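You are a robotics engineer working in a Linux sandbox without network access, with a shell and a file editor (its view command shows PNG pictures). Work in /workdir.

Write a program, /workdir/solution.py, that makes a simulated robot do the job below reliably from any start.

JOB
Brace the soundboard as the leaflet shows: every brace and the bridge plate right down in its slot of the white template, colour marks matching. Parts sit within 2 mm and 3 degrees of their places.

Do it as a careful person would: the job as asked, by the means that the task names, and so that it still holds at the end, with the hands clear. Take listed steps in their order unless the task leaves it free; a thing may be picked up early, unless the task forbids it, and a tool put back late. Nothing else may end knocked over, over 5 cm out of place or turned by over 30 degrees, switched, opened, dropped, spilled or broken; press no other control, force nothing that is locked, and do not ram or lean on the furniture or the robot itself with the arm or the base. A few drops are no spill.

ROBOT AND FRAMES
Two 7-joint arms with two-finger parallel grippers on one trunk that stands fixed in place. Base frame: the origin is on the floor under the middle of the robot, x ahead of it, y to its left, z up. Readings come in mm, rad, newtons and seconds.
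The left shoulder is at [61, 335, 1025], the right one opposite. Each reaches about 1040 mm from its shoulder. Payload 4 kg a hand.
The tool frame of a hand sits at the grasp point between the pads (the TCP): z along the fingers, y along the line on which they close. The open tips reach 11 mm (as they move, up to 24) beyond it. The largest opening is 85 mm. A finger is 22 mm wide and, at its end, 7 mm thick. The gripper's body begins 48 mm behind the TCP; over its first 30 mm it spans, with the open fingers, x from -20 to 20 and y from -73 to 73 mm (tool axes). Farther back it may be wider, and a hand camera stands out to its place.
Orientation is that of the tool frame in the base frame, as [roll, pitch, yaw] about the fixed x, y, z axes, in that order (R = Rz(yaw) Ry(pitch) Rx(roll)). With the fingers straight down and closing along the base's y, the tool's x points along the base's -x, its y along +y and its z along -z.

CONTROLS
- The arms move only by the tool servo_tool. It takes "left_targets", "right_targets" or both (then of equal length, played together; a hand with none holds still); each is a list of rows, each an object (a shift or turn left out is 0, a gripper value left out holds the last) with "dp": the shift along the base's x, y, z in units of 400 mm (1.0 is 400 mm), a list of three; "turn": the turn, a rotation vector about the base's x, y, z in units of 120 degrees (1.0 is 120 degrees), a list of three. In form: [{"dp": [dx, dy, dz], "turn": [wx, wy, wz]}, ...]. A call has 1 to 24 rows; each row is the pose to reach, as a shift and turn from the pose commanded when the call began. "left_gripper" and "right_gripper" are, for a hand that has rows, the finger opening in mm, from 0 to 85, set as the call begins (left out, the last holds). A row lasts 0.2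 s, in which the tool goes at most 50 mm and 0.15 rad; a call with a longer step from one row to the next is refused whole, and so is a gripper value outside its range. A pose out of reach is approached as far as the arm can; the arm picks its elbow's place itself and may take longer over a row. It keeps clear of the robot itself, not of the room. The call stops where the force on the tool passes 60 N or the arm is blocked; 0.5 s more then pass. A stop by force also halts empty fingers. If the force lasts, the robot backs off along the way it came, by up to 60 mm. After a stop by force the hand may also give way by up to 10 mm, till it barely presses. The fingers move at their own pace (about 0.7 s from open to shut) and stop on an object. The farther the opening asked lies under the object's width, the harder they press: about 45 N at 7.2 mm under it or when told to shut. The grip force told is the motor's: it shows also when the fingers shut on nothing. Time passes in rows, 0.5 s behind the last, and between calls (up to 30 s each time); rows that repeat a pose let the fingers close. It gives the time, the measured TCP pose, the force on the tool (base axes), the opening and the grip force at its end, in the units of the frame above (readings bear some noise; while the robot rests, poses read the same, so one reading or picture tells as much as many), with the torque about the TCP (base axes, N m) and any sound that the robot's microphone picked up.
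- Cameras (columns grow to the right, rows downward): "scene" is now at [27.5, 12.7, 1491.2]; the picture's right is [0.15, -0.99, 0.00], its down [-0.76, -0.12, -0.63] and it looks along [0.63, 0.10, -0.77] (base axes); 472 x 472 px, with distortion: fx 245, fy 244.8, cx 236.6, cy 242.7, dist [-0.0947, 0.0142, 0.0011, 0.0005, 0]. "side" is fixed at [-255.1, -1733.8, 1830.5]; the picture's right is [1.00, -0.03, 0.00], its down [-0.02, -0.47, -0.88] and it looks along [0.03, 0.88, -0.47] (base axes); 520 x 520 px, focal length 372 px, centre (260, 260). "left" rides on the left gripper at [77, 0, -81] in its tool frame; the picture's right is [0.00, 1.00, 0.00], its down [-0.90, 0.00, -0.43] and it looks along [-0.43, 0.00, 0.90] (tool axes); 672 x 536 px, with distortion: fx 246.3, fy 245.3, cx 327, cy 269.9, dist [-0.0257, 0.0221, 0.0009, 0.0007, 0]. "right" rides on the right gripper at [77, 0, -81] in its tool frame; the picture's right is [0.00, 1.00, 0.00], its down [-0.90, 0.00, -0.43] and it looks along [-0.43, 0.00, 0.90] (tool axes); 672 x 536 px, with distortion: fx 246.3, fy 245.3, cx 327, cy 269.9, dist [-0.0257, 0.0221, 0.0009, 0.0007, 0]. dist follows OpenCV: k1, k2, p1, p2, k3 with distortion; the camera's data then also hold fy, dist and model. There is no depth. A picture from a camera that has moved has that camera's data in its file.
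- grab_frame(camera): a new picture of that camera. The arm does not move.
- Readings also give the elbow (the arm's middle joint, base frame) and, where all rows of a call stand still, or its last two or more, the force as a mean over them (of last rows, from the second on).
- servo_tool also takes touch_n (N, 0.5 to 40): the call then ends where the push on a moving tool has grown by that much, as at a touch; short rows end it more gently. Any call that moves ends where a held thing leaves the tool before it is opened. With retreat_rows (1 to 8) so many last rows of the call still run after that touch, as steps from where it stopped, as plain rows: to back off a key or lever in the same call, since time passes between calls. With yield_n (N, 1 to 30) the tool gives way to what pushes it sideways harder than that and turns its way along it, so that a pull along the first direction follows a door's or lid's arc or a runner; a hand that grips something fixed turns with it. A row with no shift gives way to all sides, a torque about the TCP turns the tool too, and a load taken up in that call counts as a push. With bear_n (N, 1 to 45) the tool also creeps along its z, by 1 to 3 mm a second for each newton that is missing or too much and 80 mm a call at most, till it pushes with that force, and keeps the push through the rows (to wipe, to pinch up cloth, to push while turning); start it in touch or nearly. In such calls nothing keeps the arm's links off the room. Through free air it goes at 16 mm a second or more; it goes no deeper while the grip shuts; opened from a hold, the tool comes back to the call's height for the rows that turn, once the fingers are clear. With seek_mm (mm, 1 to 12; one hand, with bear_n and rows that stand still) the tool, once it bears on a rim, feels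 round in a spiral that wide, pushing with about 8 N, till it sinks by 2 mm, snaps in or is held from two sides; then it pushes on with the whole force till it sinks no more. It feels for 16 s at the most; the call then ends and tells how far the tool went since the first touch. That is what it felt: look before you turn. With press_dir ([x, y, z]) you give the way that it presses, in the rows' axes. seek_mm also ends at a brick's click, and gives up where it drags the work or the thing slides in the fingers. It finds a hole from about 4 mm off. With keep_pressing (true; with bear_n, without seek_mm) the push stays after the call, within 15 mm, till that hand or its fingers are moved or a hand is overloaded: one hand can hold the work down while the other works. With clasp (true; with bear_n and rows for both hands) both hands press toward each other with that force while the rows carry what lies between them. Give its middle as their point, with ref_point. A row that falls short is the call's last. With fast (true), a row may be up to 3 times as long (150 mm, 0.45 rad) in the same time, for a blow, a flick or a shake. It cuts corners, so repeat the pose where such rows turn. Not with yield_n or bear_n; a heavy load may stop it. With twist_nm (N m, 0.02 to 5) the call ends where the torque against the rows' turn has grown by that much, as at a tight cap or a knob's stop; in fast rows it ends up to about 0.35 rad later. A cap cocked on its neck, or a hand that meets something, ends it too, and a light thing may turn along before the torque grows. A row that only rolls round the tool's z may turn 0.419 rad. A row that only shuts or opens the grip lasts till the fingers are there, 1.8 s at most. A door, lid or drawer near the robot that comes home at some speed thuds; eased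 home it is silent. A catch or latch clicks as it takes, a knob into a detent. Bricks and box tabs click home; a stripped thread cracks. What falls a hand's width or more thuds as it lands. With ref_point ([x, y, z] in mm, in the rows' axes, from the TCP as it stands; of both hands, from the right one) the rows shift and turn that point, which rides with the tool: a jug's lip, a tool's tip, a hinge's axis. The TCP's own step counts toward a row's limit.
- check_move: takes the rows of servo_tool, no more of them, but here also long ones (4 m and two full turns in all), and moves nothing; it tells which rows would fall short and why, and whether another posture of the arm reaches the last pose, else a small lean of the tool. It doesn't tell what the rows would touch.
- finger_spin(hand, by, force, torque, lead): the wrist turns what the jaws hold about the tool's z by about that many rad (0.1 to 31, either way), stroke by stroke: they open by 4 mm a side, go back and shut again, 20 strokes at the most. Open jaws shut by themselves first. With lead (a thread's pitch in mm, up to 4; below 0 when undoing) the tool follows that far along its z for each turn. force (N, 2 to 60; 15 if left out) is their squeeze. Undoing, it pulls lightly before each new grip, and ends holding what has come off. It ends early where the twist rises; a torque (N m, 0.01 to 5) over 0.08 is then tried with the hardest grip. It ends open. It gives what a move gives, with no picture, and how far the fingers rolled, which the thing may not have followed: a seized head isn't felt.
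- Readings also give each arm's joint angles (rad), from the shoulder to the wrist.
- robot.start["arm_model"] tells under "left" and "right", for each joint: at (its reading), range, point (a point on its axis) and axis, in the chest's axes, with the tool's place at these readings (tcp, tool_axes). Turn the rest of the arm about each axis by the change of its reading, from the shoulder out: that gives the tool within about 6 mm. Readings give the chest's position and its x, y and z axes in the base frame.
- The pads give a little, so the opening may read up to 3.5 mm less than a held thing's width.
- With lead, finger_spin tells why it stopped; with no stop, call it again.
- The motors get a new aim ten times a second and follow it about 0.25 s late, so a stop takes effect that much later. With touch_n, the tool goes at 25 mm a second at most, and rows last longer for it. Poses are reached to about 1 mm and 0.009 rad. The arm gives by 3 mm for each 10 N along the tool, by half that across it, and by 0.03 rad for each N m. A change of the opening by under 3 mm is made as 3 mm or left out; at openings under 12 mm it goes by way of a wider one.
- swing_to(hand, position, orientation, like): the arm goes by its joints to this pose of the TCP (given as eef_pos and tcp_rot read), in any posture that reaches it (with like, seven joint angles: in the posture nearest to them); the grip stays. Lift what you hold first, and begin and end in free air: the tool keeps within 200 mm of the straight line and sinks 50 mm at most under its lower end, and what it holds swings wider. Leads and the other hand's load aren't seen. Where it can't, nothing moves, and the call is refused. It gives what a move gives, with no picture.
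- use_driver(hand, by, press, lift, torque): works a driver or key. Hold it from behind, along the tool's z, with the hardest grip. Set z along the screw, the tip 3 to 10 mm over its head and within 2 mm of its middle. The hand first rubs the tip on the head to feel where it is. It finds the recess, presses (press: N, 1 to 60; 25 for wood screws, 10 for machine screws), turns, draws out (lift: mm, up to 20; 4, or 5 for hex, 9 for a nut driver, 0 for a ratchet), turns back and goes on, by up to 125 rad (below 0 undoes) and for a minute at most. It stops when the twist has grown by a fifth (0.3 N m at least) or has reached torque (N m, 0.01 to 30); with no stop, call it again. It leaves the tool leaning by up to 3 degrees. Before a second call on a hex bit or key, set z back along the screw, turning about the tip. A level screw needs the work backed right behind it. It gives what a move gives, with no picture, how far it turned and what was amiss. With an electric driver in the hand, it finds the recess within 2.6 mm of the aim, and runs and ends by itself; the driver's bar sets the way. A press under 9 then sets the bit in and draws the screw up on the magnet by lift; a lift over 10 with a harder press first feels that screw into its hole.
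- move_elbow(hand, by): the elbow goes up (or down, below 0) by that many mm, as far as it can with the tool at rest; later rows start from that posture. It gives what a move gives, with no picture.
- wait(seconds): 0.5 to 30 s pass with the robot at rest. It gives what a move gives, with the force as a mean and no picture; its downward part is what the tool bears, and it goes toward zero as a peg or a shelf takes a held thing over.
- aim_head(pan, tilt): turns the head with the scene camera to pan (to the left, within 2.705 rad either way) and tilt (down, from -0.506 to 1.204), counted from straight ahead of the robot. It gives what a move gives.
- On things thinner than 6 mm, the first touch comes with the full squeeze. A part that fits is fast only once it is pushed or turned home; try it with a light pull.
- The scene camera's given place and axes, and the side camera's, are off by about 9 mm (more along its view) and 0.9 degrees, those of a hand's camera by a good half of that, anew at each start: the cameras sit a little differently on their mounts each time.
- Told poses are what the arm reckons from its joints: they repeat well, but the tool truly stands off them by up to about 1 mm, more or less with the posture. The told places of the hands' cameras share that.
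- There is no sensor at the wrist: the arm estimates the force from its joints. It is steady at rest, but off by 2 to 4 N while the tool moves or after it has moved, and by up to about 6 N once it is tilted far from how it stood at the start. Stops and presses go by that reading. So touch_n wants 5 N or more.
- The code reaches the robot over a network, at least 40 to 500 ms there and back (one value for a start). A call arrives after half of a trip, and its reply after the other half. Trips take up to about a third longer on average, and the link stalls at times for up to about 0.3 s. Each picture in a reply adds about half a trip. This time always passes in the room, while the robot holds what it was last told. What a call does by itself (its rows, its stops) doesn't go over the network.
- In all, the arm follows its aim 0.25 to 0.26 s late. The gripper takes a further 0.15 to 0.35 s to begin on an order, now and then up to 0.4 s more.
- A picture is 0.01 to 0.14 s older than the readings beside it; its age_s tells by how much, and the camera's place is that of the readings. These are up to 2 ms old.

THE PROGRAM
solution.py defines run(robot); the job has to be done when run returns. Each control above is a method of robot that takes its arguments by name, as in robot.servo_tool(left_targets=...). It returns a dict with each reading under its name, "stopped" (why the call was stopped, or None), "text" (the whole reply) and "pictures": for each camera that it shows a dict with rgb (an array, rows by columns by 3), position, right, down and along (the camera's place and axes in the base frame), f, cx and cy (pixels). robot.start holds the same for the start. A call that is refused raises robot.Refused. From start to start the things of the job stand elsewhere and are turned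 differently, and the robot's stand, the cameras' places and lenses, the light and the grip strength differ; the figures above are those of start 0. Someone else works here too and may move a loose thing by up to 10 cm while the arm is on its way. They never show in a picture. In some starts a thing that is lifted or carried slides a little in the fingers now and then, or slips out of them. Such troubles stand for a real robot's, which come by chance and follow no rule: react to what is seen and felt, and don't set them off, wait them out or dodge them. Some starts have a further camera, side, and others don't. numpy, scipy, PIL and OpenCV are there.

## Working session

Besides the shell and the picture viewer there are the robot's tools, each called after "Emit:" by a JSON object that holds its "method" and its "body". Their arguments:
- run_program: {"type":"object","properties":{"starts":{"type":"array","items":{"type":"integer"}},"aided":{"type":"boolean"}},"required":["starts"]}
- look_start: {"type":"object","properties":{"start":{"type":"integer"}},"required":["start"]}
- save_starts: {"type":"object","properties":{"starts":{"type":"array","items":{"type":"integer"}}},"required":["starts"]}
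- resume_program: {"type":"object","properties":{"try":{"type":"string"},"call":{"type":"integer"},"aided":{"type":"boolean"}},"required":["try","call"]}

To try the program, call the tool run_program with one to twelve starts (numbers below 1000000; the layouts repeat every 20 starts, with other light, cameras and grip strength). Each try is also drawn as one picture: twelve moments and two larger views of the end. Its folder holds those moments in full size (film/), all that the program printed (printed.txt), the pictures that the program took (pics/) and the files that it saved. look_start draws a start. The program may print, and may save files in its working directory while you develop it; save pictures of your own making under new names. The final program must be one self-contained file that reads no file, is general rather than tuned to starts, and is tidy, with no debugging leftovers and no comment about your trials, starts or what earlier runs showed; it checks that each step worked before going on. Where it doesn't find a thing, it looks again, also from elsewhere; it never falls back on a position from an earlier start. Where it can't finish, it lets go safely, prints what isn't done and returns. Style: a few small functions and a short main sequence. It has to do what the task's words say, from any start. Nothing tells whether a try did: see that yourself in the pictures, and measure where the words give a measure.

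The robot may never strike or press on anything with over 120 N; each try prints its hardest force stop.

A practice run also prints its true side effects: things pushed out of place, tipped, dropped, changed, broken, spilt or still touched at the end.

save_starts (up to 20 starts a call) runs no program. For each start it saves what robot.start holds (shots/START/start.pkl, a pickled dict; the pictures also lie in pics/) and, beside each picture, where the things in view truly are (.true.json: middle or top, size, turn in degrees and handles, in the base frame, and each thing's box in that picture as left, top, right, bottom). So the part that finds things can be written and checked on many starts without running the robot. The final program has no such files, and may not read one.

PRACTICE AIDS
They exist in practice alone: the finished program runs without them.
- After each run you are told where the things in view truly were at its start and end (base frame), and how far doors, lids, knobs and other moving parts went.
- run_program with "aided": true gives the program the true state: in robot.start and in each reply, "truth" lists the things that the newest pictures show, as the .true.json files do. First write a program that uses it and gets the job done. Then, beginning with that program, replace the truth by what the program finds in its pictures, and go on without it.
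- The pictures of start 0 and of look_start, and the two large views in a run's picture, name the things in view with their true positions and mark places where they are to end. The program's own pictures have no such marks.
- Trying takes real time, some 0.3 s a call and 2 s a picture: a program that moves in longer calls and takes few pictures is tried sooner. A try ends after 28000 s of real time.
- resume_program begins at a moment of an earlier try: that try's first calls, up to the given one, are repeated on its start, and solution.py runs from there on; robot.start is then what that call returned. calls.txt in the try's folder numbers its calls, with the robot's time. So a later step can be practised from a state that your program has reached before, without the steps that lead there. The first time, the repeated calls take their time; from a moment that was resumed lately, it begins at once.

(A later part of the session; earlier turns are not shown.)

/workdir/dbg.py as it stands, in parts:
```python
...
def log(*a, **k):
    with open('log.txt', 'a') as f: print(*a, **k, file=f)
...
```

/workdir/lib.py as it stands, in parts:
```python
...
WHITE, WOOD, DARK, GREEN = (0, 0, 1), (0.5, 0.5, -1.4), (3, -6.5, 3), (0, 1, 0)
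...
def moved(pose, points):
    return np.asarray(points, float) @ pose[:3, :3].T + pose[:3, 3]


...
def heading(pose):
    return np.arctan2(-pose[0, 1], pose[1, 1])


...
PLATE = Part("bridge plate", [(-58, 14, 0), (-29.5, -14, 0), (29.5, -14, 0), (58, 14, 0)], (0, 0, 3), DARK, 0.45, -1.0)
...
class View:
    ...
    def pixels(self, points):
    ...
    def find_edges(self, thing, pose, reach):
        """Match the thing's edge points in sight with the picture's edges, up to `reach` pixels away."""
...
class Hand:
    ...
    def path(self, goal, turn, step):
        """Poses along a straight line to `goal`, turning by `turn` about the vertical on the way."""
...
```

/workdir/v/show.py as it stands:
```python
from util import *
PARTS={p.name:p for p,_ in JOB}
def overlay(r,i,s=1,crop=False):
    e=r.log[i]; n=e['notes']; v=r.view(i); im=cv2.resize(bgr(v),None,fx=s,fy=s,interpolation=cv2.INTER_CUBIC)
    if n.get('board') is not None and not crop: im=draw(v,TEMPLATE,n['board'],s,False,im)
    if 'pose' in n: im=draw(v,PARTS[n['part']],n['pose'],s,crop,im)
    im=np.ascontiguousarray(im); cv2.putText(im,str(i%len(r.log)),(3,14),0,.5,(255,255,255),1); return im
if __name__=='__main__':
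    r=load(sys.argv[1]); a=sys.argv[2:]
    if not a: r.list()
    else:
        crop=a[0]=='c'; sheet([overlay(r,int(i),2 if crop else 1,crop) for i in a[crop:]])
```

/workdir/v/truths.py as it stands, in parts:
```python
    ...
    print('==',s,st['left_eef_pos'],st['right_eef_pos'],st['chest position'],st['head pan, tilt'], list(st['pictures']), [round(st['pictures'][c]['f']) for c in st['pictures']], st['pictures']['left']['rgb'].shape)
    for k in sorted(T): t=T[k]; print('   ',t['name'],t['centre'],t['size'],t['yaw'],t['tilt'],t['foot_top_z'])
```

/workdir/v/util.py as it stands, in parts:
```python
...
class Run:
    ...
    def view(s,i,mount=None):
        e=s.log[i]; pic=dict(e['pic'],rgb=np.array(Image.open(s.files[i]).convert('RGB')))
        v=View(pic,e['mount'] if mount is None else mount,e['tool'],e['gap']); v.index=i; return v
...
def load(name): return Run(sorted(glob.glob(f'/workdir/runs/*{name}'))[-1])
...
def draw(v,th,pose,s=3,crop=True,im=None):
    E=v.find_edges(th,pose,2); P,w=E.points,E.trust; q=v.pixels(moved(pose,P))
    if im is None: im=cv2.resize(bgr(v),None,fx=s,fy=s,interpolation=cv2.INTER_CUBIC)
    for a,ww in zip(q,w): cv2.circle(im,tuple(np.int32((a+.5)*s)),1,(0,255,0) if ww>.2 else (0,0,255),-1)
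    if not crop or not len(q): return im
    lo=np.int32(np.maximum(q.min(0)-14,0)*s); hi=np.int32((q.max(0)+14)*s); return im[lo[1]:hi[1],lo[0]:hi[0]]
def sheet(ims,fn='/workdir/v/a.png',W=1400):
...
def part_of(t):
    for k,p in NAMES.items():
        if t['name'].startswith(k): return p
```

Emit:
{"method": "run_program", "body": {"starts": [40,41,42,43,44,46,50,51,52,55], "aided": true}}

```text
start 40: the program ran to its end; ended at 631 s after 378 calls; force stops 0; side effects: br cross high on the floor; picture: runs/014_start40/film.png
truly, at the start (base frame, mm): red-marked cross brace middle [627.0, 372.0, 747.0], turned 0.0 degrees; blue-marked cross brace middle [607.0, -166.0, 747.0], turned 7.0 degrees; thick upper brace middle [586.0, -222.0, 748.0], turned -4.0 degrees; long tone bar middle [533.0, 412.0, 747.0], turned 11.0 degrees; short tone bar middle [543.0, 461.0, 747.0], turned 10.0 degrees; short brace middle [816.0, 364.0, 745.0], turned 34.0 degrees; short brace middle [711.0, 473.0, 745.0], turned 16.0 degrees; short brace middle [668.0, 553.0, 745.0], turned 118.0 degrees; short brace middle [459.0, -300.0, 745.0], turned -19.0 degrees; short brace middle [661.0, -282.0, 745.0], turned 177.0 degrees; short brace middle [565.0, -323.0, 745.0], turned -21.0 degrees; rosewood bridge plate middle [735.0, -265.0, 759.0], turned -5.0 degrees; spruce soundboard middle [602.0, 91.0, 754.0], turned -90.0 degrees
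truly, at the end (base frame, mm): red-marked cross brace middle [581.0, 104.0, 773.0], turned -44.0 degrees; blue-marked cross brace middle [373.0, -452.0, 7.0], turned -66.0 degrees; thick upper brace middle [586.0, -222.0, 748.0], turned -4.0 degrees; long tone bar middle [616.0, 193.0, 769.0], turned 16.0 degrees; short tone bar middle [574.0, 226.0, 769.0], turned 24.0 degrees; short brace middle [708.0, 129.0, 768.0], turned -47.0 degrees; short brace middle [672.0, 96.0, 768.0], turned -46.0 degrees; short brace middle [652.0, -20.0, 768.0], turned -113.0 degrees; short brace middle [552.0, -20.0, 768.0], turned -67.0 degrees; short brace middle [614.0, -150.0, 745.0], turned 131.0 degrees; short brace middle [531.0, 95.0, 768.0], turned -133.0 degrees; rosewood bridge plate middle [612.0, -8.0, 769.0], turned 158.0 degrees
TROUBLE bridge plate the right arm did not get where it was sent
TROUBLE blue cross brace the right arm did not get where it was sent
TROUBLE thick upper brace the right arm did not get where it was sent
TROUBLE short brace the right arm did not get where it was sent

start 41: the program ran to its end; ended at 566 s after 314 calls; force stops 0; side effects: none; picture: runs/014_start41/film.png
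truly, at the start (base frame, mm): red-marked cross brace middle [488.0, 330.0, 747.0], turned 4.0 degrees; blue-marked cross brace middle [444.0, -172.0, 747.0], turned -7.0 degrees; thick upper brace middle [397.0, -218.0, 748.0], turned 1.0 degrees; long tone bar middle [406.0, 384.0, 747.0], turned 10.0 degrees; short tone bar middle [357.0, 471.0, 747.0], turned -34.0 degrees; short brace middle [588.0, 389.0, 745.0], turned -128.0 degrees; short brace middle [541.0, 439.0, 745.0], turned 20.0 degrees; short brace middle [475.0, 445.0, 745.0], turned 48.0 degrees; short brace middle [389.0, -252.0, 745.0], turned -18.0 degrees; short brace middle [378.0, -324.0, 745.0], turned -20.0 degrees; short brace middle [505.0, -303.0, 745.0], turned 21.0 degrees; rosewood bridge plate middle [626.0, -268.0, 759.0], turned -2.0 degrees; spruce soundboard middle [452.0, 91.0, 754.0], turned -90.0 degrees; wing nut middle [457.0, 722.0, 759.0], turned -48.0 degrees; wing nut middle [502.0, 722.0, 759.0], turned -48.0 degrees; brass locating pin middle [550.0, 752.0, 766.0], turned -90.0 degrees
truly, at the end (base frame, mm): red-marked cross brace middle [430.0, 103.0, 770.0], turned -43.0 degrees; blue-marked cross brace middle [474.0, 103.0, 770.0], turned -137.0 degrees; thick upper brace middle [452.0, -58.0, 771.0], turned 0.0 degrees; long tone bar middle [467.0, 193.0, 769.0], turned 16.0 degrees; short tone bar middle [357.0, 471.0, 747.0], turned -34.0 degrees; short brace middle [588.0, 389.0, 745.0], turned -128.0 degrees; short brace middle [541.0, 439.0, 745.0], turned 20.0 degrees; short brace middle [475.0, 445.0, 745.0], turned 48.0 degrees; short brace middle [559.0, 129.0, 768.0], turned 132.0 degrees; short brace middle [502.0, -20.0, 768.0], turned 66.0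 degrees; short brace middle [522.0, 95.0, 768.0], turned -46.0 degrees; rosewood bridge plate middle [504.0, -208.0, 742.0], turned 39.0 degrees; wing nut middle [457.0, 722.0, 759.0], turned -48.0 degrees; blue fret eraser middle [547.0, -630.0, 752.0], turned -97.0 degrees; wing nut middle [502.0, 722.0, 759.0], turned -48.0 degrees; wing nut middle [457.0, 780.0, 759.0], turned -70.0 degrees
TROUBLE bridge plate the right arm did not get where it was sent
TROUBLE short tone bar the short tone bar is no longer where it was seen
TROUBLE short brace the short brace is no longer where it was seen
TROUBLE short brace the short brace is no longer where it was seen
TROUBLE short brace the short brace is no longer where it was seen

start 42: the program ran to its end; ended at 500 s after 365 calls; force stops 0; side effects: none; picture: runs/014_start42/film.png
truly, at the start (base frame, mm): red-marked cross brace middle [513.0, 217.0, 747.0], turned -1.0 degrees; blue-marked cross brace middle [561.0, -313.0, 747.0], turned -8.0 degrees; thick upper brace middle [437.0, -371.0, 748.0], turned -9.0 degrees; long tone bar middle [526.0, 176.0, 747.0], turned 4.0 degrees; short tone bar middle [500.0, 253.0, 747.0], turned -4.0 degrees; short brace middle [521.0, 291.0, 745.0], turned 18.0 degrees; short brace middle [698.0, 243.0, 745.0], turned -19.0 degrees; short brace middle [579.0, 347.0, 745.0], turned 17.0 degrees; short brace middle [508.0, -474.0, 745.0], turned -17.0 degrees; short brace middle [333.0, -431.0, 745.0], turned -9.0 degrees; short brace middle [524.0, -416.0, 745.0], turned -15.0 degrees; rosewood bridge plate middle [636.0, -429.0, 759.0], turned 17.0 degrees; spruce soundboard middle [502.0, -59.0, 754.0], turned -90.0 degrees
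truly, at the end (base frame, mm): red-marked cross brace middle [480.0, -48.0, 770.0], turned -43.0 degrees; blue-marked cross brace middle [562.0, -312.0, 747.0], turned -8.0 degrees; thick upper brace middle [437.0, -371.0, 748.0], turned -9.0 degrees; long tone bar middle [517.0, 43.0, 769.0], turned 15.0 degrees; short tone bar middle [474.0, 76.0, 769.0], turned -156.0 degrees; short brace middle [573.0, -56.0, 768.0], turned -47.0 degrees; short brace middle [609.0, -21.0, 768.0], turned -48.0 degrees; short brace middle [552.0, -170.0, 768.0], turned -114.0 degrees; short brace middle [431.0, -55.0, 768.0], turned -133.0 degrees; short brace middle [452.0, -170.0, 768.0], turned -68.0 degrees; short brace middle [395.0, -21.0, 768.0], turned 48.0 degrees; rosewood bridge plate middle [552.0, -366.0, 748.0], turned -22.0 degrees; wing nut middle [507.0, 572.0, 759.0], turned -48.0 degrees; wing nut middle [507.0, 630.0, 759.0], turned -70.0 degrees; wing nut middle [552.0, 572.0, 759.0], turned -48.0 degrees; wing nut middle [507.0, 688.0, 759.0], turned -55.0 degrees
TROUBLE bridge plate the right arm did not get where it was sent
TROUBLE blue cross brace the right arm did not get where it was sent
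TROUBLE thick upper brace the right arm did not get where it was sent

start 43: the program ran to its end; ended at 536 s after 321 calls; force stops 0; side effects: br upper on the floor; picture: runs/014_start43/film.png
truly, at the start (base frame, mm): red-marked cross brace middle [411.0, 359.0, 747.0], turned 3.0 degrees; blue-marked cross brace middle [429.0, -166.0, 747.0], turned -4.0 degrees; thick upper brace middle [424.0, -222.0, 748.0], turned -8.0 degrees; long tone bar middle [661.0, 476.0, 747.0], turned -161.0 degrees; short tone bar middle [335.0, 460.0, 747.0], turned 111.0 degrees; short brace middle [631.0, 330.0, 745.0], turned -1.0 degrees; short brace middle [413.0, 472.0, 745.0], turned -28.0 degrees; short brace middle [594.0, 408.0, 745.0], turned -26.0 degrees; short brace middle [422.0, -319.0, 745.0], turned 2.0 degrees; short brace middle [323.0, -301.0, 745.0], turned 141.0 degrees; short brace middle [523.0, -303.0, 745.0], turned 6.0 degrees; rosewood bridge plate middle [691.0, -257.0, 759.0], turned 36.0 degrees; spruce soundboard middle [452.0, 91.0, 754.0], turned -90.0 degrees; wing nut middle [457.0, 722.0, 759.0], turned -48.0 degrees; wing nut middle [502.0, 722.0, 759.0], turned -48.0 degrees; brass locating pin middle [550.0, 752.0, 766.0], turned -90.0 degrees
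truly, at the end (base frame, mm): red-marked cross brace middle [429.0, 103.0, 770.0], turned -43.0 degrees; blue-marked cross brace middle [438.0, -52.0, 775.0], turned -81.0 degrees; thick upper brace middle [253.0, -455.0, 6.0], turned -23.0 degrees; long tone bar middle [736.0, 460.0, 747.0], turned -159.0 degrees; short tone bar middle [424.0, 226.0, 769.0], turned 24.0 degrees; short brace middle [524.0, 95.0, 768.0], turned -47.0 degrees; short brace middle [345.0, 129.0, 768.0], turned -133.0 degrees; short brace middle [422.0, -319.0, 745.0], turned 2.0 degrees; short brace middle [323.0, -301.0, 745.0], turned 141.0 degrees; short brace middle [523.0, -303.0, 745.0], turned 6.0 degrees; rosewood bridge plate middle [452.0, 136.0, 764.0], turned -90.0 degrees; blue fret eraser middle [547.0, -630.0, 752.0], turned -97.0 degrees; wing nut middle [502.0, 722.0, 759.0], turned -48.0 degrees; brass slide middle [567.0, -715.0, 769.0], turned -90.0 degrees; wing nut board middle [502.0, 780.0, 750.0], turned -90.0 degrees
TROUBLE blue cross brace the right arm did not get where it was sent
TROUBLE long tone bar the long tone bar is no longer where it was seen
TROUBLE short brace the short brace is no longer where it was seen
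TROUBLE short brace the right arm did not get where it was sent
TROUBLE short brace the right arm did not get where it was sent

start 44: the program ran to its end; ended at 580 s after 390 calls; force stops 0; side effects: none; picture: runs/014_start44/film.png
truly, at the start (base frame, mm): red-marked cross brace middle [569.0, 303.0, 747.0], turned -5.0 degrees; blue-marked cross brace middle [600.0, -191.0, 747.0], turned 0.0 degrees; thick upper brace middle [556.0, -255.0, 748.0], turned -12.0 degrees; long tone bar middle [508.0, 392.0, 747.0], turned -146.0 degrees; short tone bar middle [496.0, 480.0, 747.0], turned -166.0 degrees; short brace middle [795.0, 310.0, 745.0], turned 12.0 degrees; short brace middle [687.0, 383.0, 745.0], turned -101.0 degrees; short brace middle [810.0, 397.0, 745.0], turned 56.0 degrees; short brace middle [588.0, -367.0, 745.0], turned -10.0 degrees; short brace middle [464.0, -321.0, 745.0], turned -120.0 degrees; short brace middle [620.0, -319.0, 745.0], turned 37.0 degrees; rosewood bridge plate middle [719.0, -306.0, 759.0], turned 5.0 degrees; spruce soundboard middle [602.0, 41.0, 754.0], turned -90.0 degrees; bridge plate rest middle [719.0, -306.0, 748.0], turned -85.0 degrees; leaflet middle [894.0, -80.0, 873.0], turned -94.0 degrees; wing nut middle [607.0, 672.0, 759.0], turned -48.0 degrees
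truly, at the end (base frame, mm): red-marked cross brace middle [581.0, 52.0, 770.0], turned -43.0 degrees; blue-marked cross brace middle [624.0, 52.0, 770.0], turned -137.0 degrees; thick upper brace middle [602.0, -108.0, 771.0], turned 180.0 degrees; long tone bar middle [508.0, 392.0, 747.0], turned -146.0 degrees; short tone bar middle [496.0, 480.0, 747.0], turned -166.0 degrees; short brace middle [708.0, 80.0, 771.0], turned -48.0 degrees; short brace middle [531.0, 45.0, 768.0], turned -133.0 degrees; short brace middle [673.0, 45.0, 768.0], turned -47.0 degrees; short brace middle [552.0, -70.0, 768.0], turned -67.0 degrees; short brace middle [651.0, -71.0, 768.0], turned 68.0 degrees; short brace middle [495.0, 79.0, 768.0], turned -134.0 degrees; rosewood bridge plate middle [602.0, 86.0, 764.0], turned -90.0 degrees; wing nut middle [607.0, 672.0, 759.0], turned -48.0 degrees
TROUBLE long tone bar the long tone bar is no longer where it was seen
TROUBLE short tone bar the short tone bar is no longer where it was seen

start 46: the program ran to its end; ended at 615 s after 396 calls; force stops 0; side effects: none; picture: runs/014_start46/film.png
truly, at the start (base frame, mm): red-marked cross brace middle [583.0, 300.0, 747.0], turned 6.0 degrees; blue-marked cross brace middle [592.0, -198.0, 747.0], turned 4.0 degrees; thick upper brace middle [536.0, -282.0, 748.0], turned 2.0 degrees; long tone bar middle [527.0, 402.0, 747.0], turned -177.0 degrees; short tone bar middle [591.0, 491.0, 747.0], turned -123.0 degrees; short brace middle [671.0, 348.0, 745.0], turned -1.0 degrees; short brace middle [820.0, 377.0, 745.0], turned 41.0 degrees; short brace middle [731.0, 429.0, 745.0], turned -138.0 degrees; short brace middle [511.0, -349.0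, 745.0], turned -37.0 degrees; short brace middle [470.0, -391.0, 745.0], turned -10.0 degrees; short brace middle [606.0, -366.0, 745.0], turned 19.0 degrees; rosewood bridge plate middle [714.0, -308.0, 759.0], turned 30.0 degrees; spruce soundboard middle [602.0, 41.0, 754.0], turned -90.0 degrees; wing nut middle [607.0, 672.0, 759.0], turned -48.0 degrees; wing nut middle [652.0, 672.0, 759.0], turned -48.0 degrees
truly, at the end (base frame, mm): red-marked cross brace middle [580.0, 53.0, 770.0], turned -43.0 degrees; blue-marked cross brace middle [624.0, 53.0, 770.0], turned -137.0 degrees; thick upper brace middle [536.0, -282.0, 748.0], turned 2.0 degrees; long tone bar middle [527.0, 402.0, 747.0], turned -177.0 degrees; short tone bar middle [574.0, 177.0, 769.0], turned -156.0 degrees; short brace middle [673.0, 46.0, 768.0], turned -47.0 degrees; short brace middle [708.0, 81.0, 771.0], turned -47.0 degrees; short brace middle [531.0, 45.0, 768.0], turned 48.0 degrees; short brace middle [495.0, 79.0, 768.0], turned -132.0 degrees; rosewood bridge plate middle [602.0, 86.0, 764.0], turned -90.0 degrees; wing nut middle [607.0, 672.0, 759.0], turned -48.0 degrees
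TROUBLE thick upper brace 
TROUBLE long tone bar the long tone bar is no longer where it was seen

start 50: the program ran to its end; ended at 396 s after 261 calls; force stops 0; side effects: none; picture: runs/014_start50/film.png
truly, at the start (base frame, mm): red-marked cross brace middle [707.0, 355.0, 747.0], turned -2.0 degrees; blue-marked cross brace middle [595.0, -142.0, 747.0], turned -1.0 degrees; thick upper brace middle [539.0, -223.0, 748.0], turned -1.0 degrees; long tone bar middle [539.0, 539.0, 747.0], turned -59.0 degrees; short tone bar middle [526.0, 423.0, 747.0], turned -10.0 degrees; short brace middle [638.0, 455.0, 745.0], turned -2.0 degrees; short brace middle [690.0, 472.0, 745.0], turned 90.0 degrees; short brace middle [726.0, 397.0, 745.0], turned 29.0 degrees; short brace middle [482.0, -268.0, 745.0], turned -3.0 degrees; short brace middle [443.0, -310.0, 745.0], turned 159.0 degrees; short brace middle [481.0, -180.0, 745.0], turned -21.0 degrees; rosewood bridge plate middle [840.0, -249.0, 759.0], turned -29.0 degrees; spruce soundboard middle [602.0, 91.0, 754.0], turned -90.0 degrees; wing nut middle [607.0, 722.0, 759.0], turned -48.0 degrees
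truly, at the end (base frame, mm): red-marked cross brace middle [707.0, 355.0, 747.0], turned -2.0 degrees; blue-marked cross brace middle [623.0, 103.0, 770.0], turned -137.0 degrees; thick upper brace middle [590.0, -228.0, 748.0], turned -1.0 degrees; long tone bar middle [539.0, 539.0, 747.0], turned -59.0 degrees; short tone bar middle [574.0, 226.0, 769.0], turned -156.0 degrees; short brace middle [709.0, 129.0, 768.0], turned -47.0 degrees; short brace middle [673.0, 95.0, 768.0], turned -46.0 degrees; short brace middle [482.0, -268.0, 745.0], turned -3.0 degrees; short brace middle [443.0, -310.0, 745.0], turned 159.0 degrees; rosewood bridge plate middle [699.0, -260.0, 742.0], turned 154.0 degrees
TROUBLE bridge plate the right arm did not get where it was sent
TROUBLE red cross brace the right arm did not get where it was sent
TROUBLE thick upper brace the thick upper brace is no longer where it was seen
TROUBLE long tone bar the long tone bar is no longer where it was seen
TROUBLE short brace the short brace is no longer where it was seen
TROUBLE short brace the short brace is no longer where it was seen
TROUBLE short brace the short brace is no longer where it was seen

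start 51: the program ran to its end; ended at 473 s after 370 calls; force stops 0; side effects: none; picture: runs/014_start51/film.png
truly, at the start (base frame, mm): red-marked cross brace middle [535.0, 371.0, 747.0], turned -1.0 degrees; blue-marked cross brace middle [546.0, -166.0, 747.0], turned -3.0 degrees; thick upper brace middle [572.0, -223.0, 748.0], turned -8.0 degrees; long tone bar middle [497.0, 417.0, 747.0], turned 1.0 degrees; short tone bar middle [461.0, 472.0, 747.0], turned 157.0 degrees; short brace middle [640.0, 342.0, 745.0], turned -3.0 degrees; short brace middle [661.0, 407.0, 745.0], turned -4.0 degrees; short brace middle [653.0, 480.0, 745.0], turned -62.0 degrees; short brace middle [489.0, -311.0, 745.0], turned -5.0 degrees; short brace middle [401.0, -288.0, 745.0], turned 175.0 degrees; short brace middle [602.0, -299.0, 745.0], turned 30.0 degrees; rosewood bridge plate middle [794.0, -217.0, 759.0], turned -36.0 degrees; spruce soundboard middle [552.0, 91.0, 754.0], turned -90.0 degrees; wing nut middle [557.0, 722.0, 759.0], turned -48.0 degrees; wing nut middle [602.0, 722.0, 759.0], turned -48.0 degrees
truly, at the end (base frame, mm): red-marked cross brace middle [530.0, 103.0, 770.0], turned -43.0 degrees; blue-marked cross brace middle [574.0, 102.0, 770.0], turned -137.0 degrees; thick upper brace middle [552.0, -58.0, 771.0], turned -180.0 degrees; long tone bar middle [497.0, 417.0, 747.0], turned 1.0 degrees; short tone bar middle [461.0, 472.0, 747.0], turned 157.0 degrees; short brace middle [623.0, 94.0, 768.0], turned -46.0 degrees; short brace middle [601.0, -21.0, 768.0], turned -112.0 degrees; short brace middle [401.0, -288.0, 745.0], turned 175.0 degrees; short brace middle [481.0, 95.0, 768.0],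 turned 46.0 degrees; rosewood bridge plate middle [551.0, 136.0, 764.0], turned -90.0 degrees; wing nut middle [557.0, 722.0, 759.0], turned -48.0 degrees; blue fret eraser middle [647.0, -630.0, 752.0], turned -97.0 degrees; wing nut middle [602.0, 722.0, 759.0], turned -48.0 degrees
TROUBLE long tone bar the long tone bar is no longer where it was seen
TROUBLE short tone bar the short tone bar is no longer where it was seen
TROUBLE short brace the short brace is no longer where it was seen

start 52: the program ran to its end; ended at 147 s after 78 calls; force stops 0; side effects: br plate is still touched; picture: runs/014_start52/film.png
truly, at the start (base frame, mm): red-marked cross brace middle [588.0, 332.0, 747.0], turned 1.0 degrees; blue-marked cross brace middle [575.0, -178.0, 747.0], turned 3.0 degrees; thick upper brace middle [558.0, -219.0, 748.0], turned 0.0 degrees; long tone bar middle [606.0, 383.0, 747.0], turned 3.0 degrees; short tone bar middle [511.0, 468.0, 747.0], turned 160.0 degrees; short brace middle [783.0, 404.0, 745.0], turned 113.0 degrees; short brace middle [838.0, 464.0, 745.0], turned -125.0 degrees; short brace middle [656.0, 465.0, 745.0], turned 84.0 degrees; short brace middle [510.0, -311.0, 745.0], turned -29.0 degrees; short brace middle [431.0, -290.0, 745.0], turned -22.0 degrees; short brace middle [654.0, -316.0, 745.0], turned 25.0 degrees; rosewood bridge plate middle [822.0, -279.0, 759.0], turned -29.0 degrees; wing nut middle [607.0, 722.0, 759.0], turned -48.0 degrees; spruce soundboard middle [602.0, 91.0, 754.0], turned -90.0 degrees; wing nut middle [652.0, 722.0, 759.0], turned -48.0 degrees; wing nut middle [607.0, 780.0, 759.0], turned -70.0 degrees
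truly, at the end (base frame, mm): red-marked cross brace middle [588.0, 332.0, 747.0], turned 1.0 degrees; blue-marked cross brace middle [575.0, -178.0, 747.0], turned 3.0 degrees; thick upper brace middle [558.0, -219.0, 748.0], turned 0.0 degrees; long tone bar middle [606.0, 383.0, 747.0], turned 3.0 degrees; short tone bar middle [511.0, 468.0, 747.0], turned 160.0 degrees; short brace middle [783.0, 404.0, 745.0], turned 113.0 degrees; short brace middle [838.0, 464.0, 745.0], turned -125.0 degrees; short brace middle [656.0, 465.0, 745.0], turned 84.0 degrees; short brace middle [510.0, -311.0, 745.0], turned -29.0 degrees; short brace middle [431.0, -290.0, 745.0], turned -22.0 degrees; short brace middle [654.0, -316.0, 745.0], turned 25.0 degrees; rosewood bridge plate middle [642.0, -88.0, 797.0], turned 109.0 degrees; spruce soundboard middle [602.0, 91.0, 754.0], turned -90.0 degrees; bridge plate rest middle [822.0, -279.0, 748.0], turned -119.0 degrees; leaflet middle [933.0, 37.0, 873.0], turned -95.0 degrees; wing nut middle [607.0, 722.0, 759.0], turned -48.0 degrees
Traceback (most recent call last):
  File "solution.py", line 760, in run
    try: _run(robot)
         ~~~~^^^^^^^
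  File "solution.py", line 729, in run
    job.fit_part(part)
    ~~~~~~~~~~~~^^^^^^
  File "solution.py", line 718, in fit_part
    self.place(hand, part, held, grip, seat)
    ~~~~~~~~~~^^^^^^^^^^^^^^^^^^^^^^^^^^^^^^
  File "solution.py", line 663, in place
    self.travel(hand, raised(self.board @ seat @ grip, SLOT_DEPTH + 20), (seat @ grip)[2, 3] + top, radius=part.length / 2)
    ~~~~~~~~~~~^^^^^^^^^^^^^^^^^^^^^^^^^^^^^^^^^^^^^^^^^^^^^^^^^^^^^^^^^^^^^^^^^^^^^^^^^^^^^^^^^^^^^^^^^^^^^^^^^^^^^^^^^^^^
  File "solution.py", line 594, in travel
    hand.travel(goal, self.board[2, 3] + height, gap, self.board[0, 3] + 175 - max(radius, 100))
    ~~~~~~~~~~~^^^^^^^^^^^^^^^^^^^^^^^^^^^^^^^^^^^^^^^^^^^^^^^^^^^^^^^^^^^^^^^^^^^^^^^^^^^^^^^^^
  File "solution.py", line 492, in travel
    self.go(pose, gap if pose is not start else None)
    ~~~~~~~^^^^^^^^^^^^^^^^^^^^^^^^^^^^^^^^^^^^^^^^^^
  File "solution.py", line 483, in go
    if self.play(self.path(goal, turn, step), gap) or not close(goal, self.tool, 8, 0.05):
       ~~~~~~~~~^^^^^^^^^^^^^^^^^^^^^^^^^^^^^^^^^^
  File "solution.py", line 460, in play
    reply = self.robot.servo_tool(**{self.name + "_targets": rows}, **options)
Refused: row 1 steps farther than a row can; nothing moved

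start 55: the program ran to its end; ended at 527 s after 341 calls; force stops 0; side effects: none; picture: runs/014_start55/film.png
truly, at the start (base frame, mm): red-marked cross brace middle [560.0, 246.0, 747.0], turned 9.0 degrees; blue-marked cross brace middle [510.0, -276.0, 747.0], turned 1.0 degrees; thick upper brace middle [467.0, -329.0, 748.0], turned 0.0 degrees; long tone bar middle [325.0, 317.0, 747.0], turned -88.0 degrees; short tone bar middle [452.0, 383.0, 747.0], turned -69.0 degrees; short brace middle [529.0, 309.0, 745.0], turned -20.0 degrees; short brace middle [603.0, 364.0, 745.0], turned -6.0 degrees; short brace middle [596.0, 452.0, 745.0], turned 31.0 degrees; short brace middle [381.0, -363.0, 745.0], turned -14.0 degrees; short brace middle [358.0, -432.0, 745.0], turned -2.0 degrees; short brace middle [479.0, -394.0, 745.0], turned 12.0 degrees; rosewood bridge plate middle [614.0, -365.0, 759.0], turned -9.0 degrees; spruce soundboard middle [502.0, -9.0, 754.0], turned -90.0 degrees; wing nut middle [507.0, 622.0, 759.0], turned -48.0 degrees; leaflet middle [827.0, -99.0, 873.0], turned -98.0 degrees; wing nut middle [552.0, 622.0, 759.0], turned -48.0 degrees
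truly, at the end (base frame, mm): red-marked cross brace middle [480.0, 2.0, 770.0], turned -43.0 degrees; blue-marked cross brace middle [523.0, 2.0, 770.0], turned -137.0 degrees; thick upper brace middle [467.0, -329.0, 748.0], turned 0.0 degrees; long tone bar middle [325.0, 317.0, 747.0], turned -88.0 degrees; short tone bar middle [452.0, 383.0, 747.0], turned -69.0 degrees; short brace middle [573.0, -5.0, 768.0], turned 133.0 degrees; short brace middle [552.0, -121.0, 768.0], turned -113.0 degrees; short brace middle [431.0, -6.0, 768.0], turned -133.0 degrees; short brace middle [452.0, -120.0, 768.0], turned 112.0 degrees; short brace middle [479.0, -394.0, 745.0], turned 12.0 degrees; rosewood bridge plate middle [502.0, 36.0, 764.0], turned -90.0 degrees; wing nut middle [507.0, 622.0, 759.0], turned -48.0 degrees; wing nut middle [507.0, 680.0, 759.0], turned -70.0 degrees; wing nut middle [552.0, 622.0, 759.0], turned -48.0 degrees; wing nut middle [552.0, 680.0, 759.0], turned -70.0 degrees; wing nut middle [507.0, 738.0, 759.0], turned -55.0 degrees
TROUBLE thick upper brace 
TROUBLE long tone bar the long tone bar is no longer where it was seen
TROUBLE short tone bar the short tone bar is no longer where it was seen
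TROUBLE short brace the short brace is no longer where it was seen
```

```bash
cd /workdir; ls runs/014_start40; head -c 600 runs/014_start40/calls.txt; for s in 40 41 42 43 50; do echo "== $s"; grep -n -i -v "^$" runs/014_start$s/calls.txt | grep -i -E "stop|left the|slip|thud" | cut -c1-260 | head -8; done
```

```text
calls.txt
film
film.png
log.txt
pics
printed.txt
solution.py
views.pkl
1 4.7 s servo_tool
2 8.3 s servo_tool
3 10.4 s servo_tool
4 11.8 s wait
5 12.0 s grab_frame
6 14.4 s servo_tool
7 15.7 s wait
8 16.0 s grab_frame
9 21.0 s servo_tool
10 24.0 s servo_tool
11 25.3 s wait
12 25.6 s grab_frame
13 28.8 s servo_tool
14 30.1 s wait
15 30.4 s grab_frame
16 33.6 s servo_tool
17 34.6 s servo_tool
18 35.9 s wait
19 36.2 s grab_frame
20 38.2 s servo_tool
21 42.5 s servo_tool
22 43.8 s wait
23 44.1 s grab_frame
24 46.2 s servo_tool
25 48.2 s servo_tool
26 51.0 s servo_tool
27 52.3 s wait
28 52.6 s grab_frame
29 54.2 s servo_tool
30 55.5 s wait
31 55.8 s grab_frame
32 60.7 == 40
== 41
== 42
== 43
== 50
```

```bash
cd /workdir && for s in 40 41 42 43 44 46 50 51 52 55; do echo "== $s"; grep -A1 "^bridge plate" runs/014_start$s/log.txt | cut -c1-170; done; python - <<'E'
import sys; sys.path.insert(0,'v')
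from util import *
from show import PARTS
ims=[]
for s in (40,41,42,43,44,50,51,52):
    r=load(f'014_start{s}')
    idx=[i for i,e in enumerate(r.log) if e['notes'].get('part')=='bridge plate' and e['tags'][0]=='pick']
    i=idx[-1]; v=r.view(i); im=draw(v,PLATE,r.log[i]['notes']['pose'],2,False)
    im=np.ascontiguousarray(im[260:860,490:830]); cv2.putText(im,str(s),(3,14),0,.5,(255,255,255),1); ims.append(im)
    print(s,[ (t['centre'],t['foot_top_z']) for t in r.log[i]['truth'] if 'rosew' in t['name']], v.tool[:3,3], v.tool[:3,2])
sheet(ims)
E
```

```text
== 40
bridge plate right pick 0.64 0.63 0.79 z 757.0 gap 28.1 [ 0.25 -0.06 -6.43] [-0.28  0.28  0.34 -2.18 -4.23 -5.17]
red cross brace left pick 0.82 0.91 0.67 z 740.4 gap 7.9 [ 0.18  1.04 -1.57] [-0.85 -0.4  -0.02 -7.26 -4.94 -0.51]
== 41
bridge plate right pick 0.64 0.69 0.76 z 757.2 gap 28.0 [ 0.11  0.63 -2.82] [-0.5   0.06  0.31  2.89 -5.08 -3.6 ]
red cross brace left pick 0.62 0.98 0.62 z 740.2 gap 8.0 [0.18 0.26 1.71] [ 0.06 -0.2   0.73 -4.1   2.91 -0.35]
== 42
bridge plate right pick 0.86 0.68 0.72 z 756.6 gap 28.1 [ 0.02  0.82 13.84] [ 0.06  0.12 -0.19 -0.12 -5.54 11.53]
red cross brace left pick 0.98 0.96 1.00 z 740.8 gap 7.9 [ 0.29 -0.86  4.09] [-0.97  0.03  0.02  2.85 -5.34 -2.61]
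== 43
bridge plate right pick 0.71 0.85 0.77 z 757.1 gap 27.9 [-0.19  0.17 -5.53] [ 0.99 -0.21  0.11 -0.62 -1.66  1.92]
  held 0.92 [ 0.02  0.    0.01  0.02  0.06 -0.  ] at [-2.18  1.47 23.98 -4.22  1.01  8.25]
== 44
bridge plate right pick 0.68 0.70 0.62 z 756.7 gap 27.9 [-0.03  0.81 -0.63] [-0.29 -0.04 -0.19 -2.14  3.17  1.42]
  held 0.97 [-0.61 -0.   -0.36  0.02 -1.14  0.  ] at [-0.46 -0.19 24.03 -1.74  4.02  3.03]
== 46
bridge plate right pick 0.54 0.60 0.79 z 757.5 gap 28.1 [-0.07 -0.28 -0.64] [ 0.47 -0.13  0.71  2.28 -3.79  0.58]
  held 0.95 [-0.41  0.01 -0.08 -0.02 -4.98  0.03] at [-1.35 -0.38 23.89 -4.    1.52 -0.39]
== 50
bridge plate right pick 0.80 0.60 0.60 z 756.3 gap 28.0 [ 0.34  0.24 -4.1 ] [-0.31 -0.26 -0.78 -4.84 -4.13 -4.25]
blue cross brace right pick 0.89 0.89 0.80 z 739.0 gap 8.1 [ 0.2   0.06 -1.38] [ 1.3  -0.01  0.55 -2.92  2.83 -0.73]
== 51
bridge plate right pick 0.62 0.66 0.71 z 756.4 gap 28.1 [-0.21  0.36  2.85] [-0.52 -0.24 -0.84 -1.25  5.61 -0.92]
  held 0.92 [-0.73 -0.01  0.4   0.04  0.84 -0.  ] at [-0.47  0.77 23.04 -0.39 -4.33 -3.75]
== 52
bridge plate right pick 0.92 0.89 0.90 z 757.1 gap 27.9 [-0.04 -0.09  0.05] [-0.16  0.08  0.06 -1.23  4.85  0.7 ]
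== 55
bridge plate right pick 0.68 0.74 0.72 z 756.7 gap 27.9 [-0.42  0.13 10.14] [ 0.46 -0.18 -0.28 -1.22 -2.99  8.12]
  held 0.90 [-0.49  0.   -0.89 -0.01  1.38 -0.05] at [-1.03  0.04 23.74  1.72 -3.5   9.86]
40 [([735.0, -265.0, 759.0], [757.0, 760.0])] [ 734.8 -262.6  780.6] [ 0.    0.09 -1.  ]
41 [([626.0, -268.0, 759.0], [757.0, 760.0])] [ 625.6 -267.   779.9] [ 0.  0. -1.]
42 [([636.0, -430.0, 759.0], [757.0, 760.0])] [ 635.5 -429.4  779.8] [ 0. -0. -1.]
43 [([692.0, -257.0, 759.0], [757.0, 760.0])] [ 691.2 -256.6  780. ] [-0. -0. -1.]
44 [([718.0, -306.0, 759.0], [757.0, 760.0])] [ 717.8 -307.2  779.9] [ 0.  0. -1.]
50 [([841.0, -249.0, 759.0], [757.0, 760.0])] [ 838.7 -252.6  782.5] [ 0.24  0.44 -0.86]
51 [([794.0, -218.0, 759.0], [757.0, 760.0])] [ 795.8 -214.2  781.8] [ 0.1   0.14 -0.99]
52 [([822.0, -279.0, 759.0], [757.0, 760.0])] [ 821.9 -278.5  782.4] [ 0.16  0.3  -0.94]
```

View /workdir/v/a.png

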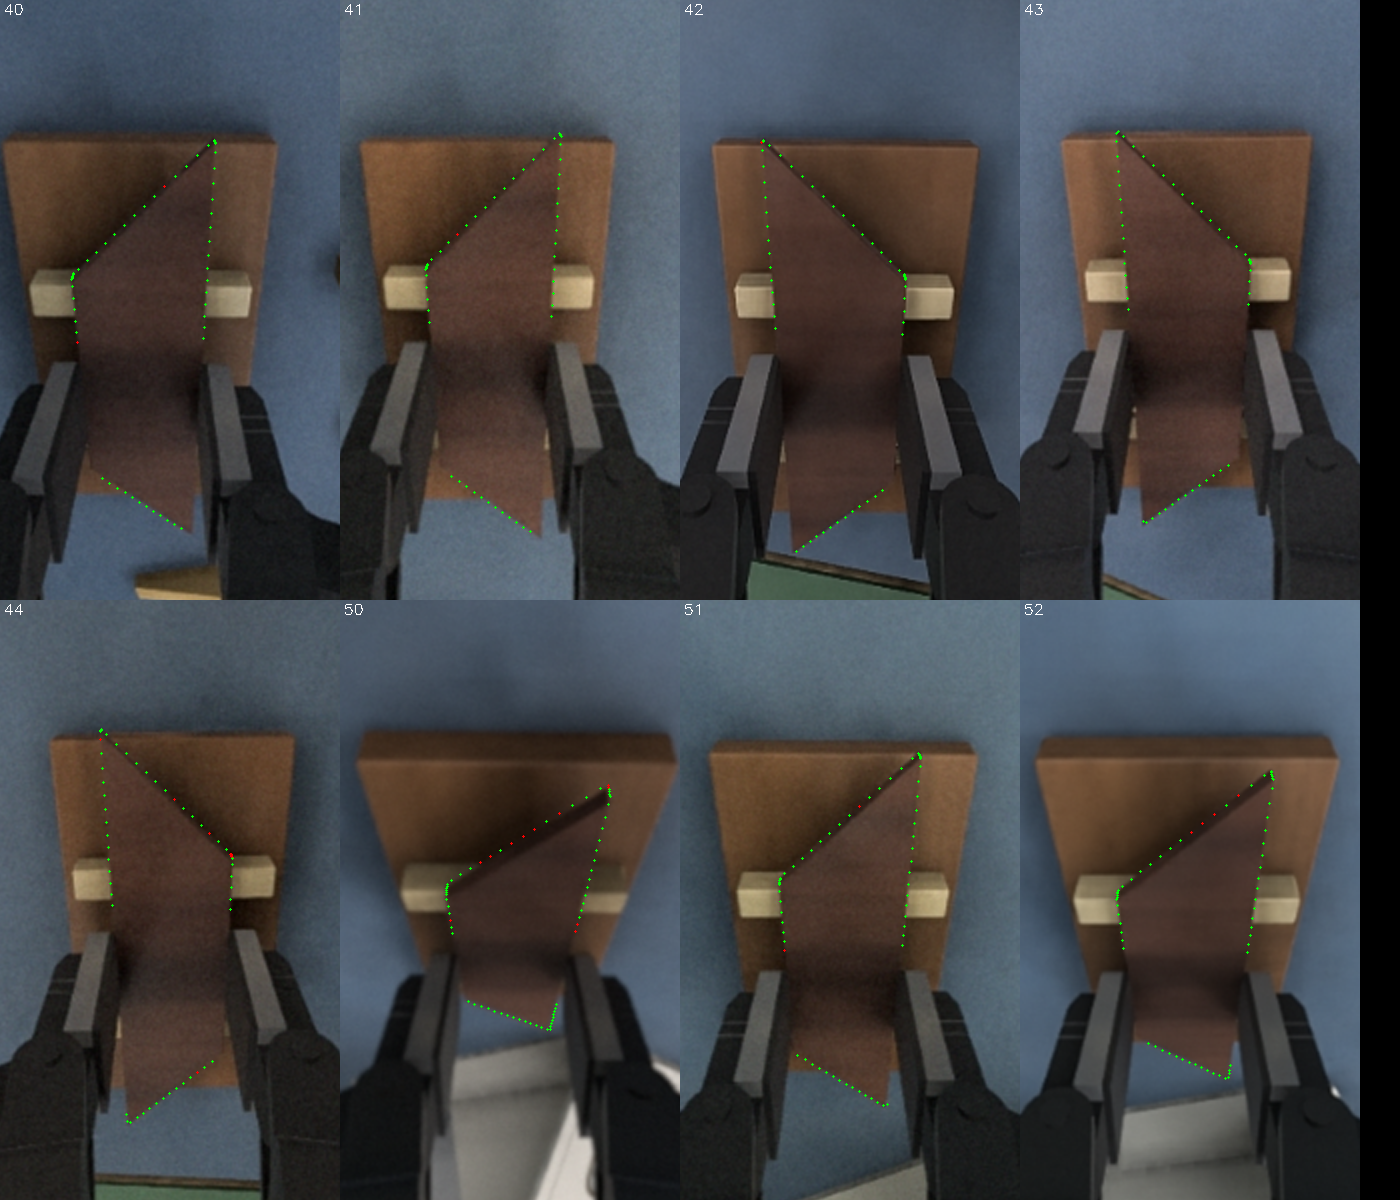

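```bash
cd /workdir && python - <<'E'
import sys; sys.path.insert(0,'v')
from util import *
from show import PARTS
ims=[]
for s in (41,43,44,46,50,51,55):
    r=load(f'014_start{s}')
    for i,e in enumerate(r.log):
        n=e['notes']
        if e['tags'][0]=='pick' and n.get('share',1)<PARTS[n['part']].clear and e['gap']>PARTS[n['part']].width+5:
            v=r.view(i); im=draw(v,PARTS[n['part']],n['pose'],2,True)
            im=np.ascontiguousarray(im[:620]); im=cv2.copyMakeBorder(im,16,0,0,8,cv2.BORDER_CONSTANT); cv2.putText(im,f"{s}.{i}",(3,13),0,.45,(255,255,255),1); ims.append(im)
            print(s,i,n['part'],round(n['share'],2),n['pose'][:3,3],round(np.degrees(heading(n['pose']))),round(v.tool[2,3]))
sheet(ims)
E
```

```text
41 43 short tone bar 0.42 [356.18 470.53 740.58] 146 791
41 44 short brace 0.5 [541.38 439.05 740.02] 20 870
41 45 short brace 0.5 [474.62 444.48 740.69] 48 871
41 46 short brace 0.5 [588.25 388.79 739.92] 52 870
43 37 long tone bar 0.47 [660.4  476.2  738.94] 19 790
43 63 short brace 0.53 [ 323.31 -300.73  739.79] 141 789
44 39 long tone bar 0.42 [507.85 392.11 740.39] 34 871
44 40 short tone bar 0.33 [496.04 479.7  739.65] 14 870
46 33 long tone bar 0.5 [ 537.48 -281.22  741.5 ] 1 871
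50 25 thick upper brace 0.5 [ 538.81 -224.34  738.09] 179 791
50 26 long tone bar 0.5 [538.65 538.89 740.89] 121 870
50 40 short brace 0.53 [638.36 454.2  739.59] 178 788
50 47 short brace 0.5 [ 441.52 -311.01  739.46] 158 870
50 48 short brace 0.5 [ 480.68 -268.54  739.31] 177 869
51 39 long tone bar 0.5 [497.35 417.14 741.57] 1 871
51 40 short tone bar 0.5 [460.43 472.87 742.72] 157 872
51 71 short brace 0.5 [ 400.18 -288.3   739.82] 175 869
55 33 long tone bar 0.5 [ 469.4  -328.96  742.38] 180 873
55 35 short tone bar 0.53 [451.53 383.83 738.36] 111 789
55 66 short brace 0.46 [ 478.89 -393.63  740.31] 12 870
```

View /workdir/v/a.png

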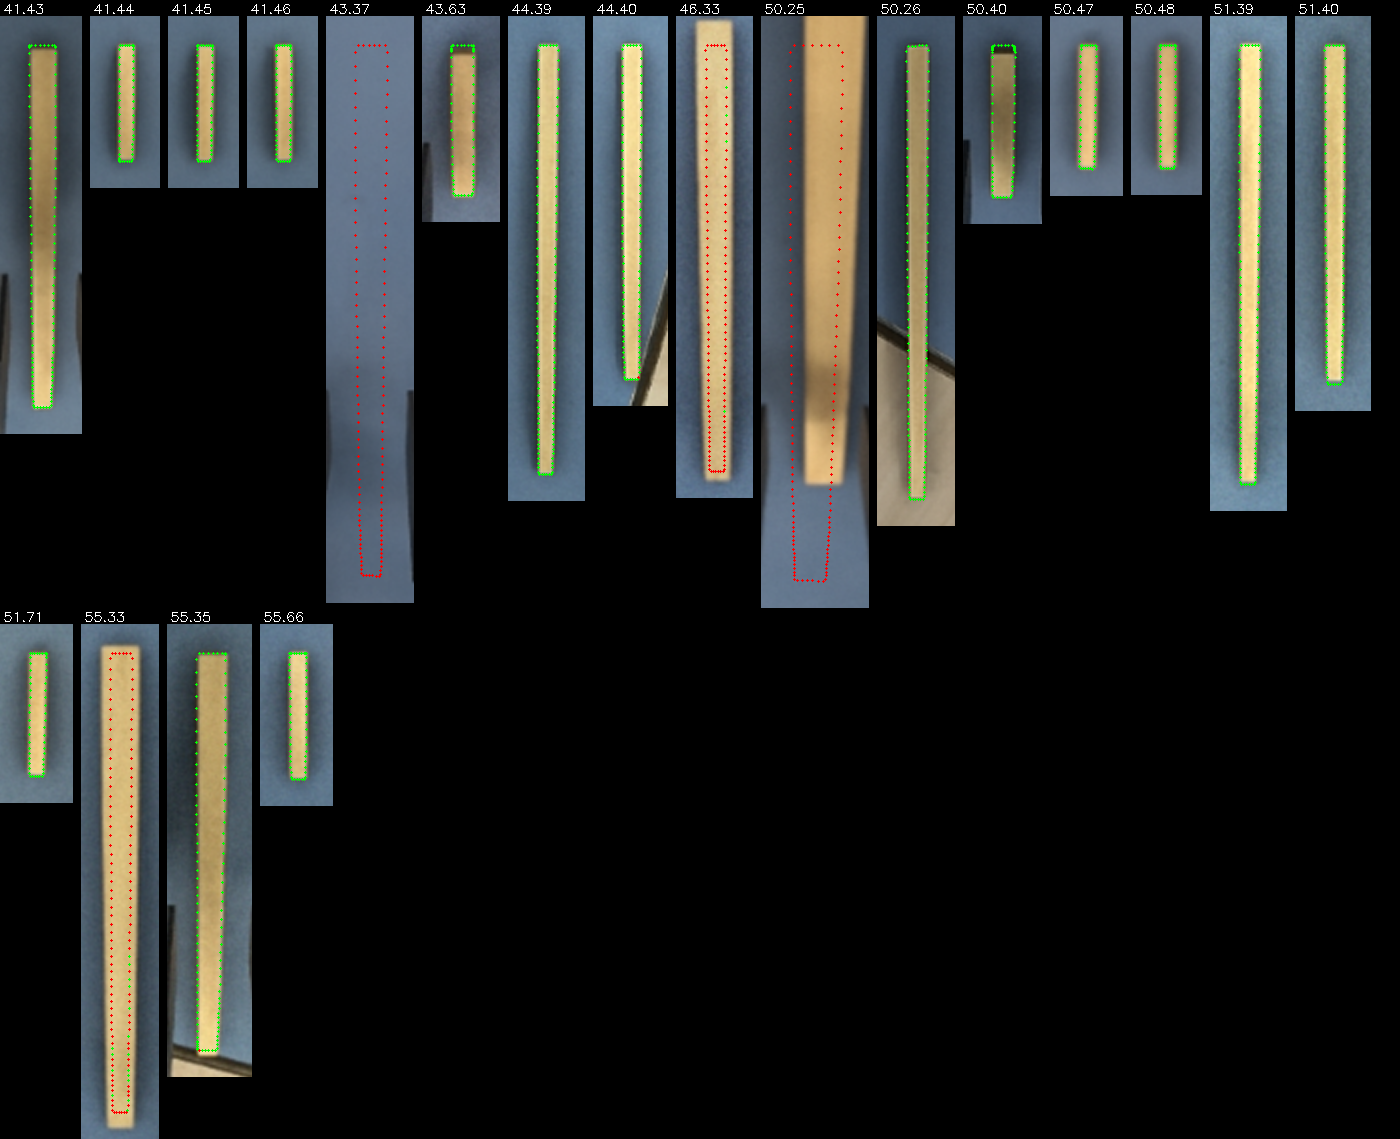

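```bash
cd /workdir && cat > v/t17.py <<'E'
from util import *
from show import PARTS
import collections
def resid(v,part,pose,tint):
    old=part.tint; part.tint=tint
    E=v.find_edges(part,pose,3); part.tint=old
    miss=((v.pixels(moved(pose,E.points))-E.pixels)*E.normals).sum(1)
    ok=E.trust>0.2; P=E.points
    g=lambda m: -np.median(miss[m&ok]) if (m&ok).sum()>2 else np.nan
    L=part.length/2-0.01
    return g(~E.across&(P[:,1]>0)&(abs(P[:,0])<L)),g(~E.across&(P[:,1]<0)&(abs(P[:,0])<L)),g(E.across&(P[:,0]<-L)&(abs(P[:,1])<part.width/2-1)),g(E.across&(P[:,0]>L)&(abs(P[:,1])<part.width/2-1))
out=collections.defaultdict(list)
for s in (40,41,42,43,44,46,50,51,55):
    r=load(f'014_start{s}'); per=[]
    for i,e in enumerate(r.log):
        n=e['notes']
        if e['tags'][0]=='pick' and n['part']!='bridge plate' and e['gap']>PARTS[n['part']].width+5:
            part=PARTS[n['part']]; v=r.view(i); pose=n['pose'].copy(); pose[2,3]=740+ (r.log[i]['notes']['pose'][2,3]-740)*0
            tr=[t for t in e['truth'] if part_of(t) is part and np.hypot(*(np.array(t['centre'][:2])-pose[:2,3]))<4]
            if not tr: continue
            row=[]
            for tint in (WOOD,(1,0,0)):
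                a=resid(v,part,pose,tint); row+=[(a[0]+a[1])/2,(a[2]+a[3])/2]
            out[(part.name,v.tool[2,3]>830)].append(row); per.append(row+[e['hand']=='left'])
    per=np.array(per); print(s,np.nanmedian(per[per[:,4]==1],0)[:4],np.nanmedian(per[per[:,4]==0],0)[:4])
for k in sorted(out): a=np.array(out[k]); print(k,len(a),np.nanmedian(a,0),np.nanstd(a,0))
E
python v/t17.py 2>/dev/null
```

```text
40 [ 1.    0.63  0.06 -0.24] [ 1.31  0.11  0.19 -0.36]
41 [ 1.15  0.51  0.04 -0.15] [1.03 0.08 0.27 0.01]
42 [ 1.15  0.59  0.   -0.04] [ 1.27  0.16  0.22 -0.28]
43 [1.23 0.9  0.06 0.05] [ 1.23  0.65  0.04 -0.14]
44 [ 0.99  0.22 -0.01 -0.4 ] [ 1.08  0.46  0.29 -0.09]
46 [ 1.16  0.15  0.03 -0.36] [ 1.39  0.18  0.45 -0.12]
50 [ 1.18  0.74  0.18 -0.28] [ 1.3   0.33  0.45 -0.03]
51 [ 1.2   0.67  0.21 -0.2 ] [ 1.15  0.27  0.34 -0.39]
55 [ 1.09 -0.01  0.21 -0.06] [ 1.3   0.53  0.38 -0.18]
('blue cross brace', np.False_) 9 [ 1.02   nan -0.05   nan] [0.08  nan 0.1   nan]
('blue cross brace', np.True_) 9 [1.27  nan 0.04  nan] [0.09  nan 0.11  nan]
('long tone bar', np.False_) 3 [ 1.01  0.9  -0.09  0.46] [0.06 0.23 0.07 0.24]
('long tone bar', np.True_) 7 [ 1.22  0.71 -0.    0.48] [0.05 0.27 0.07 0.21]
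('red cross brace', np.False_) 8 [ 1.     nan -0.06   nan] [0.07  nan 0.04  nan]
('red cross brace', np.True_) 8 [1.14  nan 0.01  nan] [0.05  nan 0.03  nan]
('short brace', np.False_) 45 [ 1.12 -0.43  0.33 -0.46] [0.23 0.2  0.12 0.41]
('short brace', np.True_) 52 [ 1.39  0.65  0.29 -0.14] [0.32 0.25 0.23 0.23]
('short tone bar', np.False_) 7 [ 1.04  0.64 -0.12 -0.04] [0.11 0.33 0.08 0.26]
('short tone bar', np.True_) 9 [ 1.17  0.79 -0.01  0.14] [0.24 0.34 0.07 0.14]
('thick upper brace', np.False_) 4 [ 0.95  0.43 -0.03 -0.12] [0.08 0.18 0.03 0.22]
('thick upper brace', np.True_) 5 [ 1.11  0.11  0.05 -0.07] [0.05 0.33 0.1  0.21]
```

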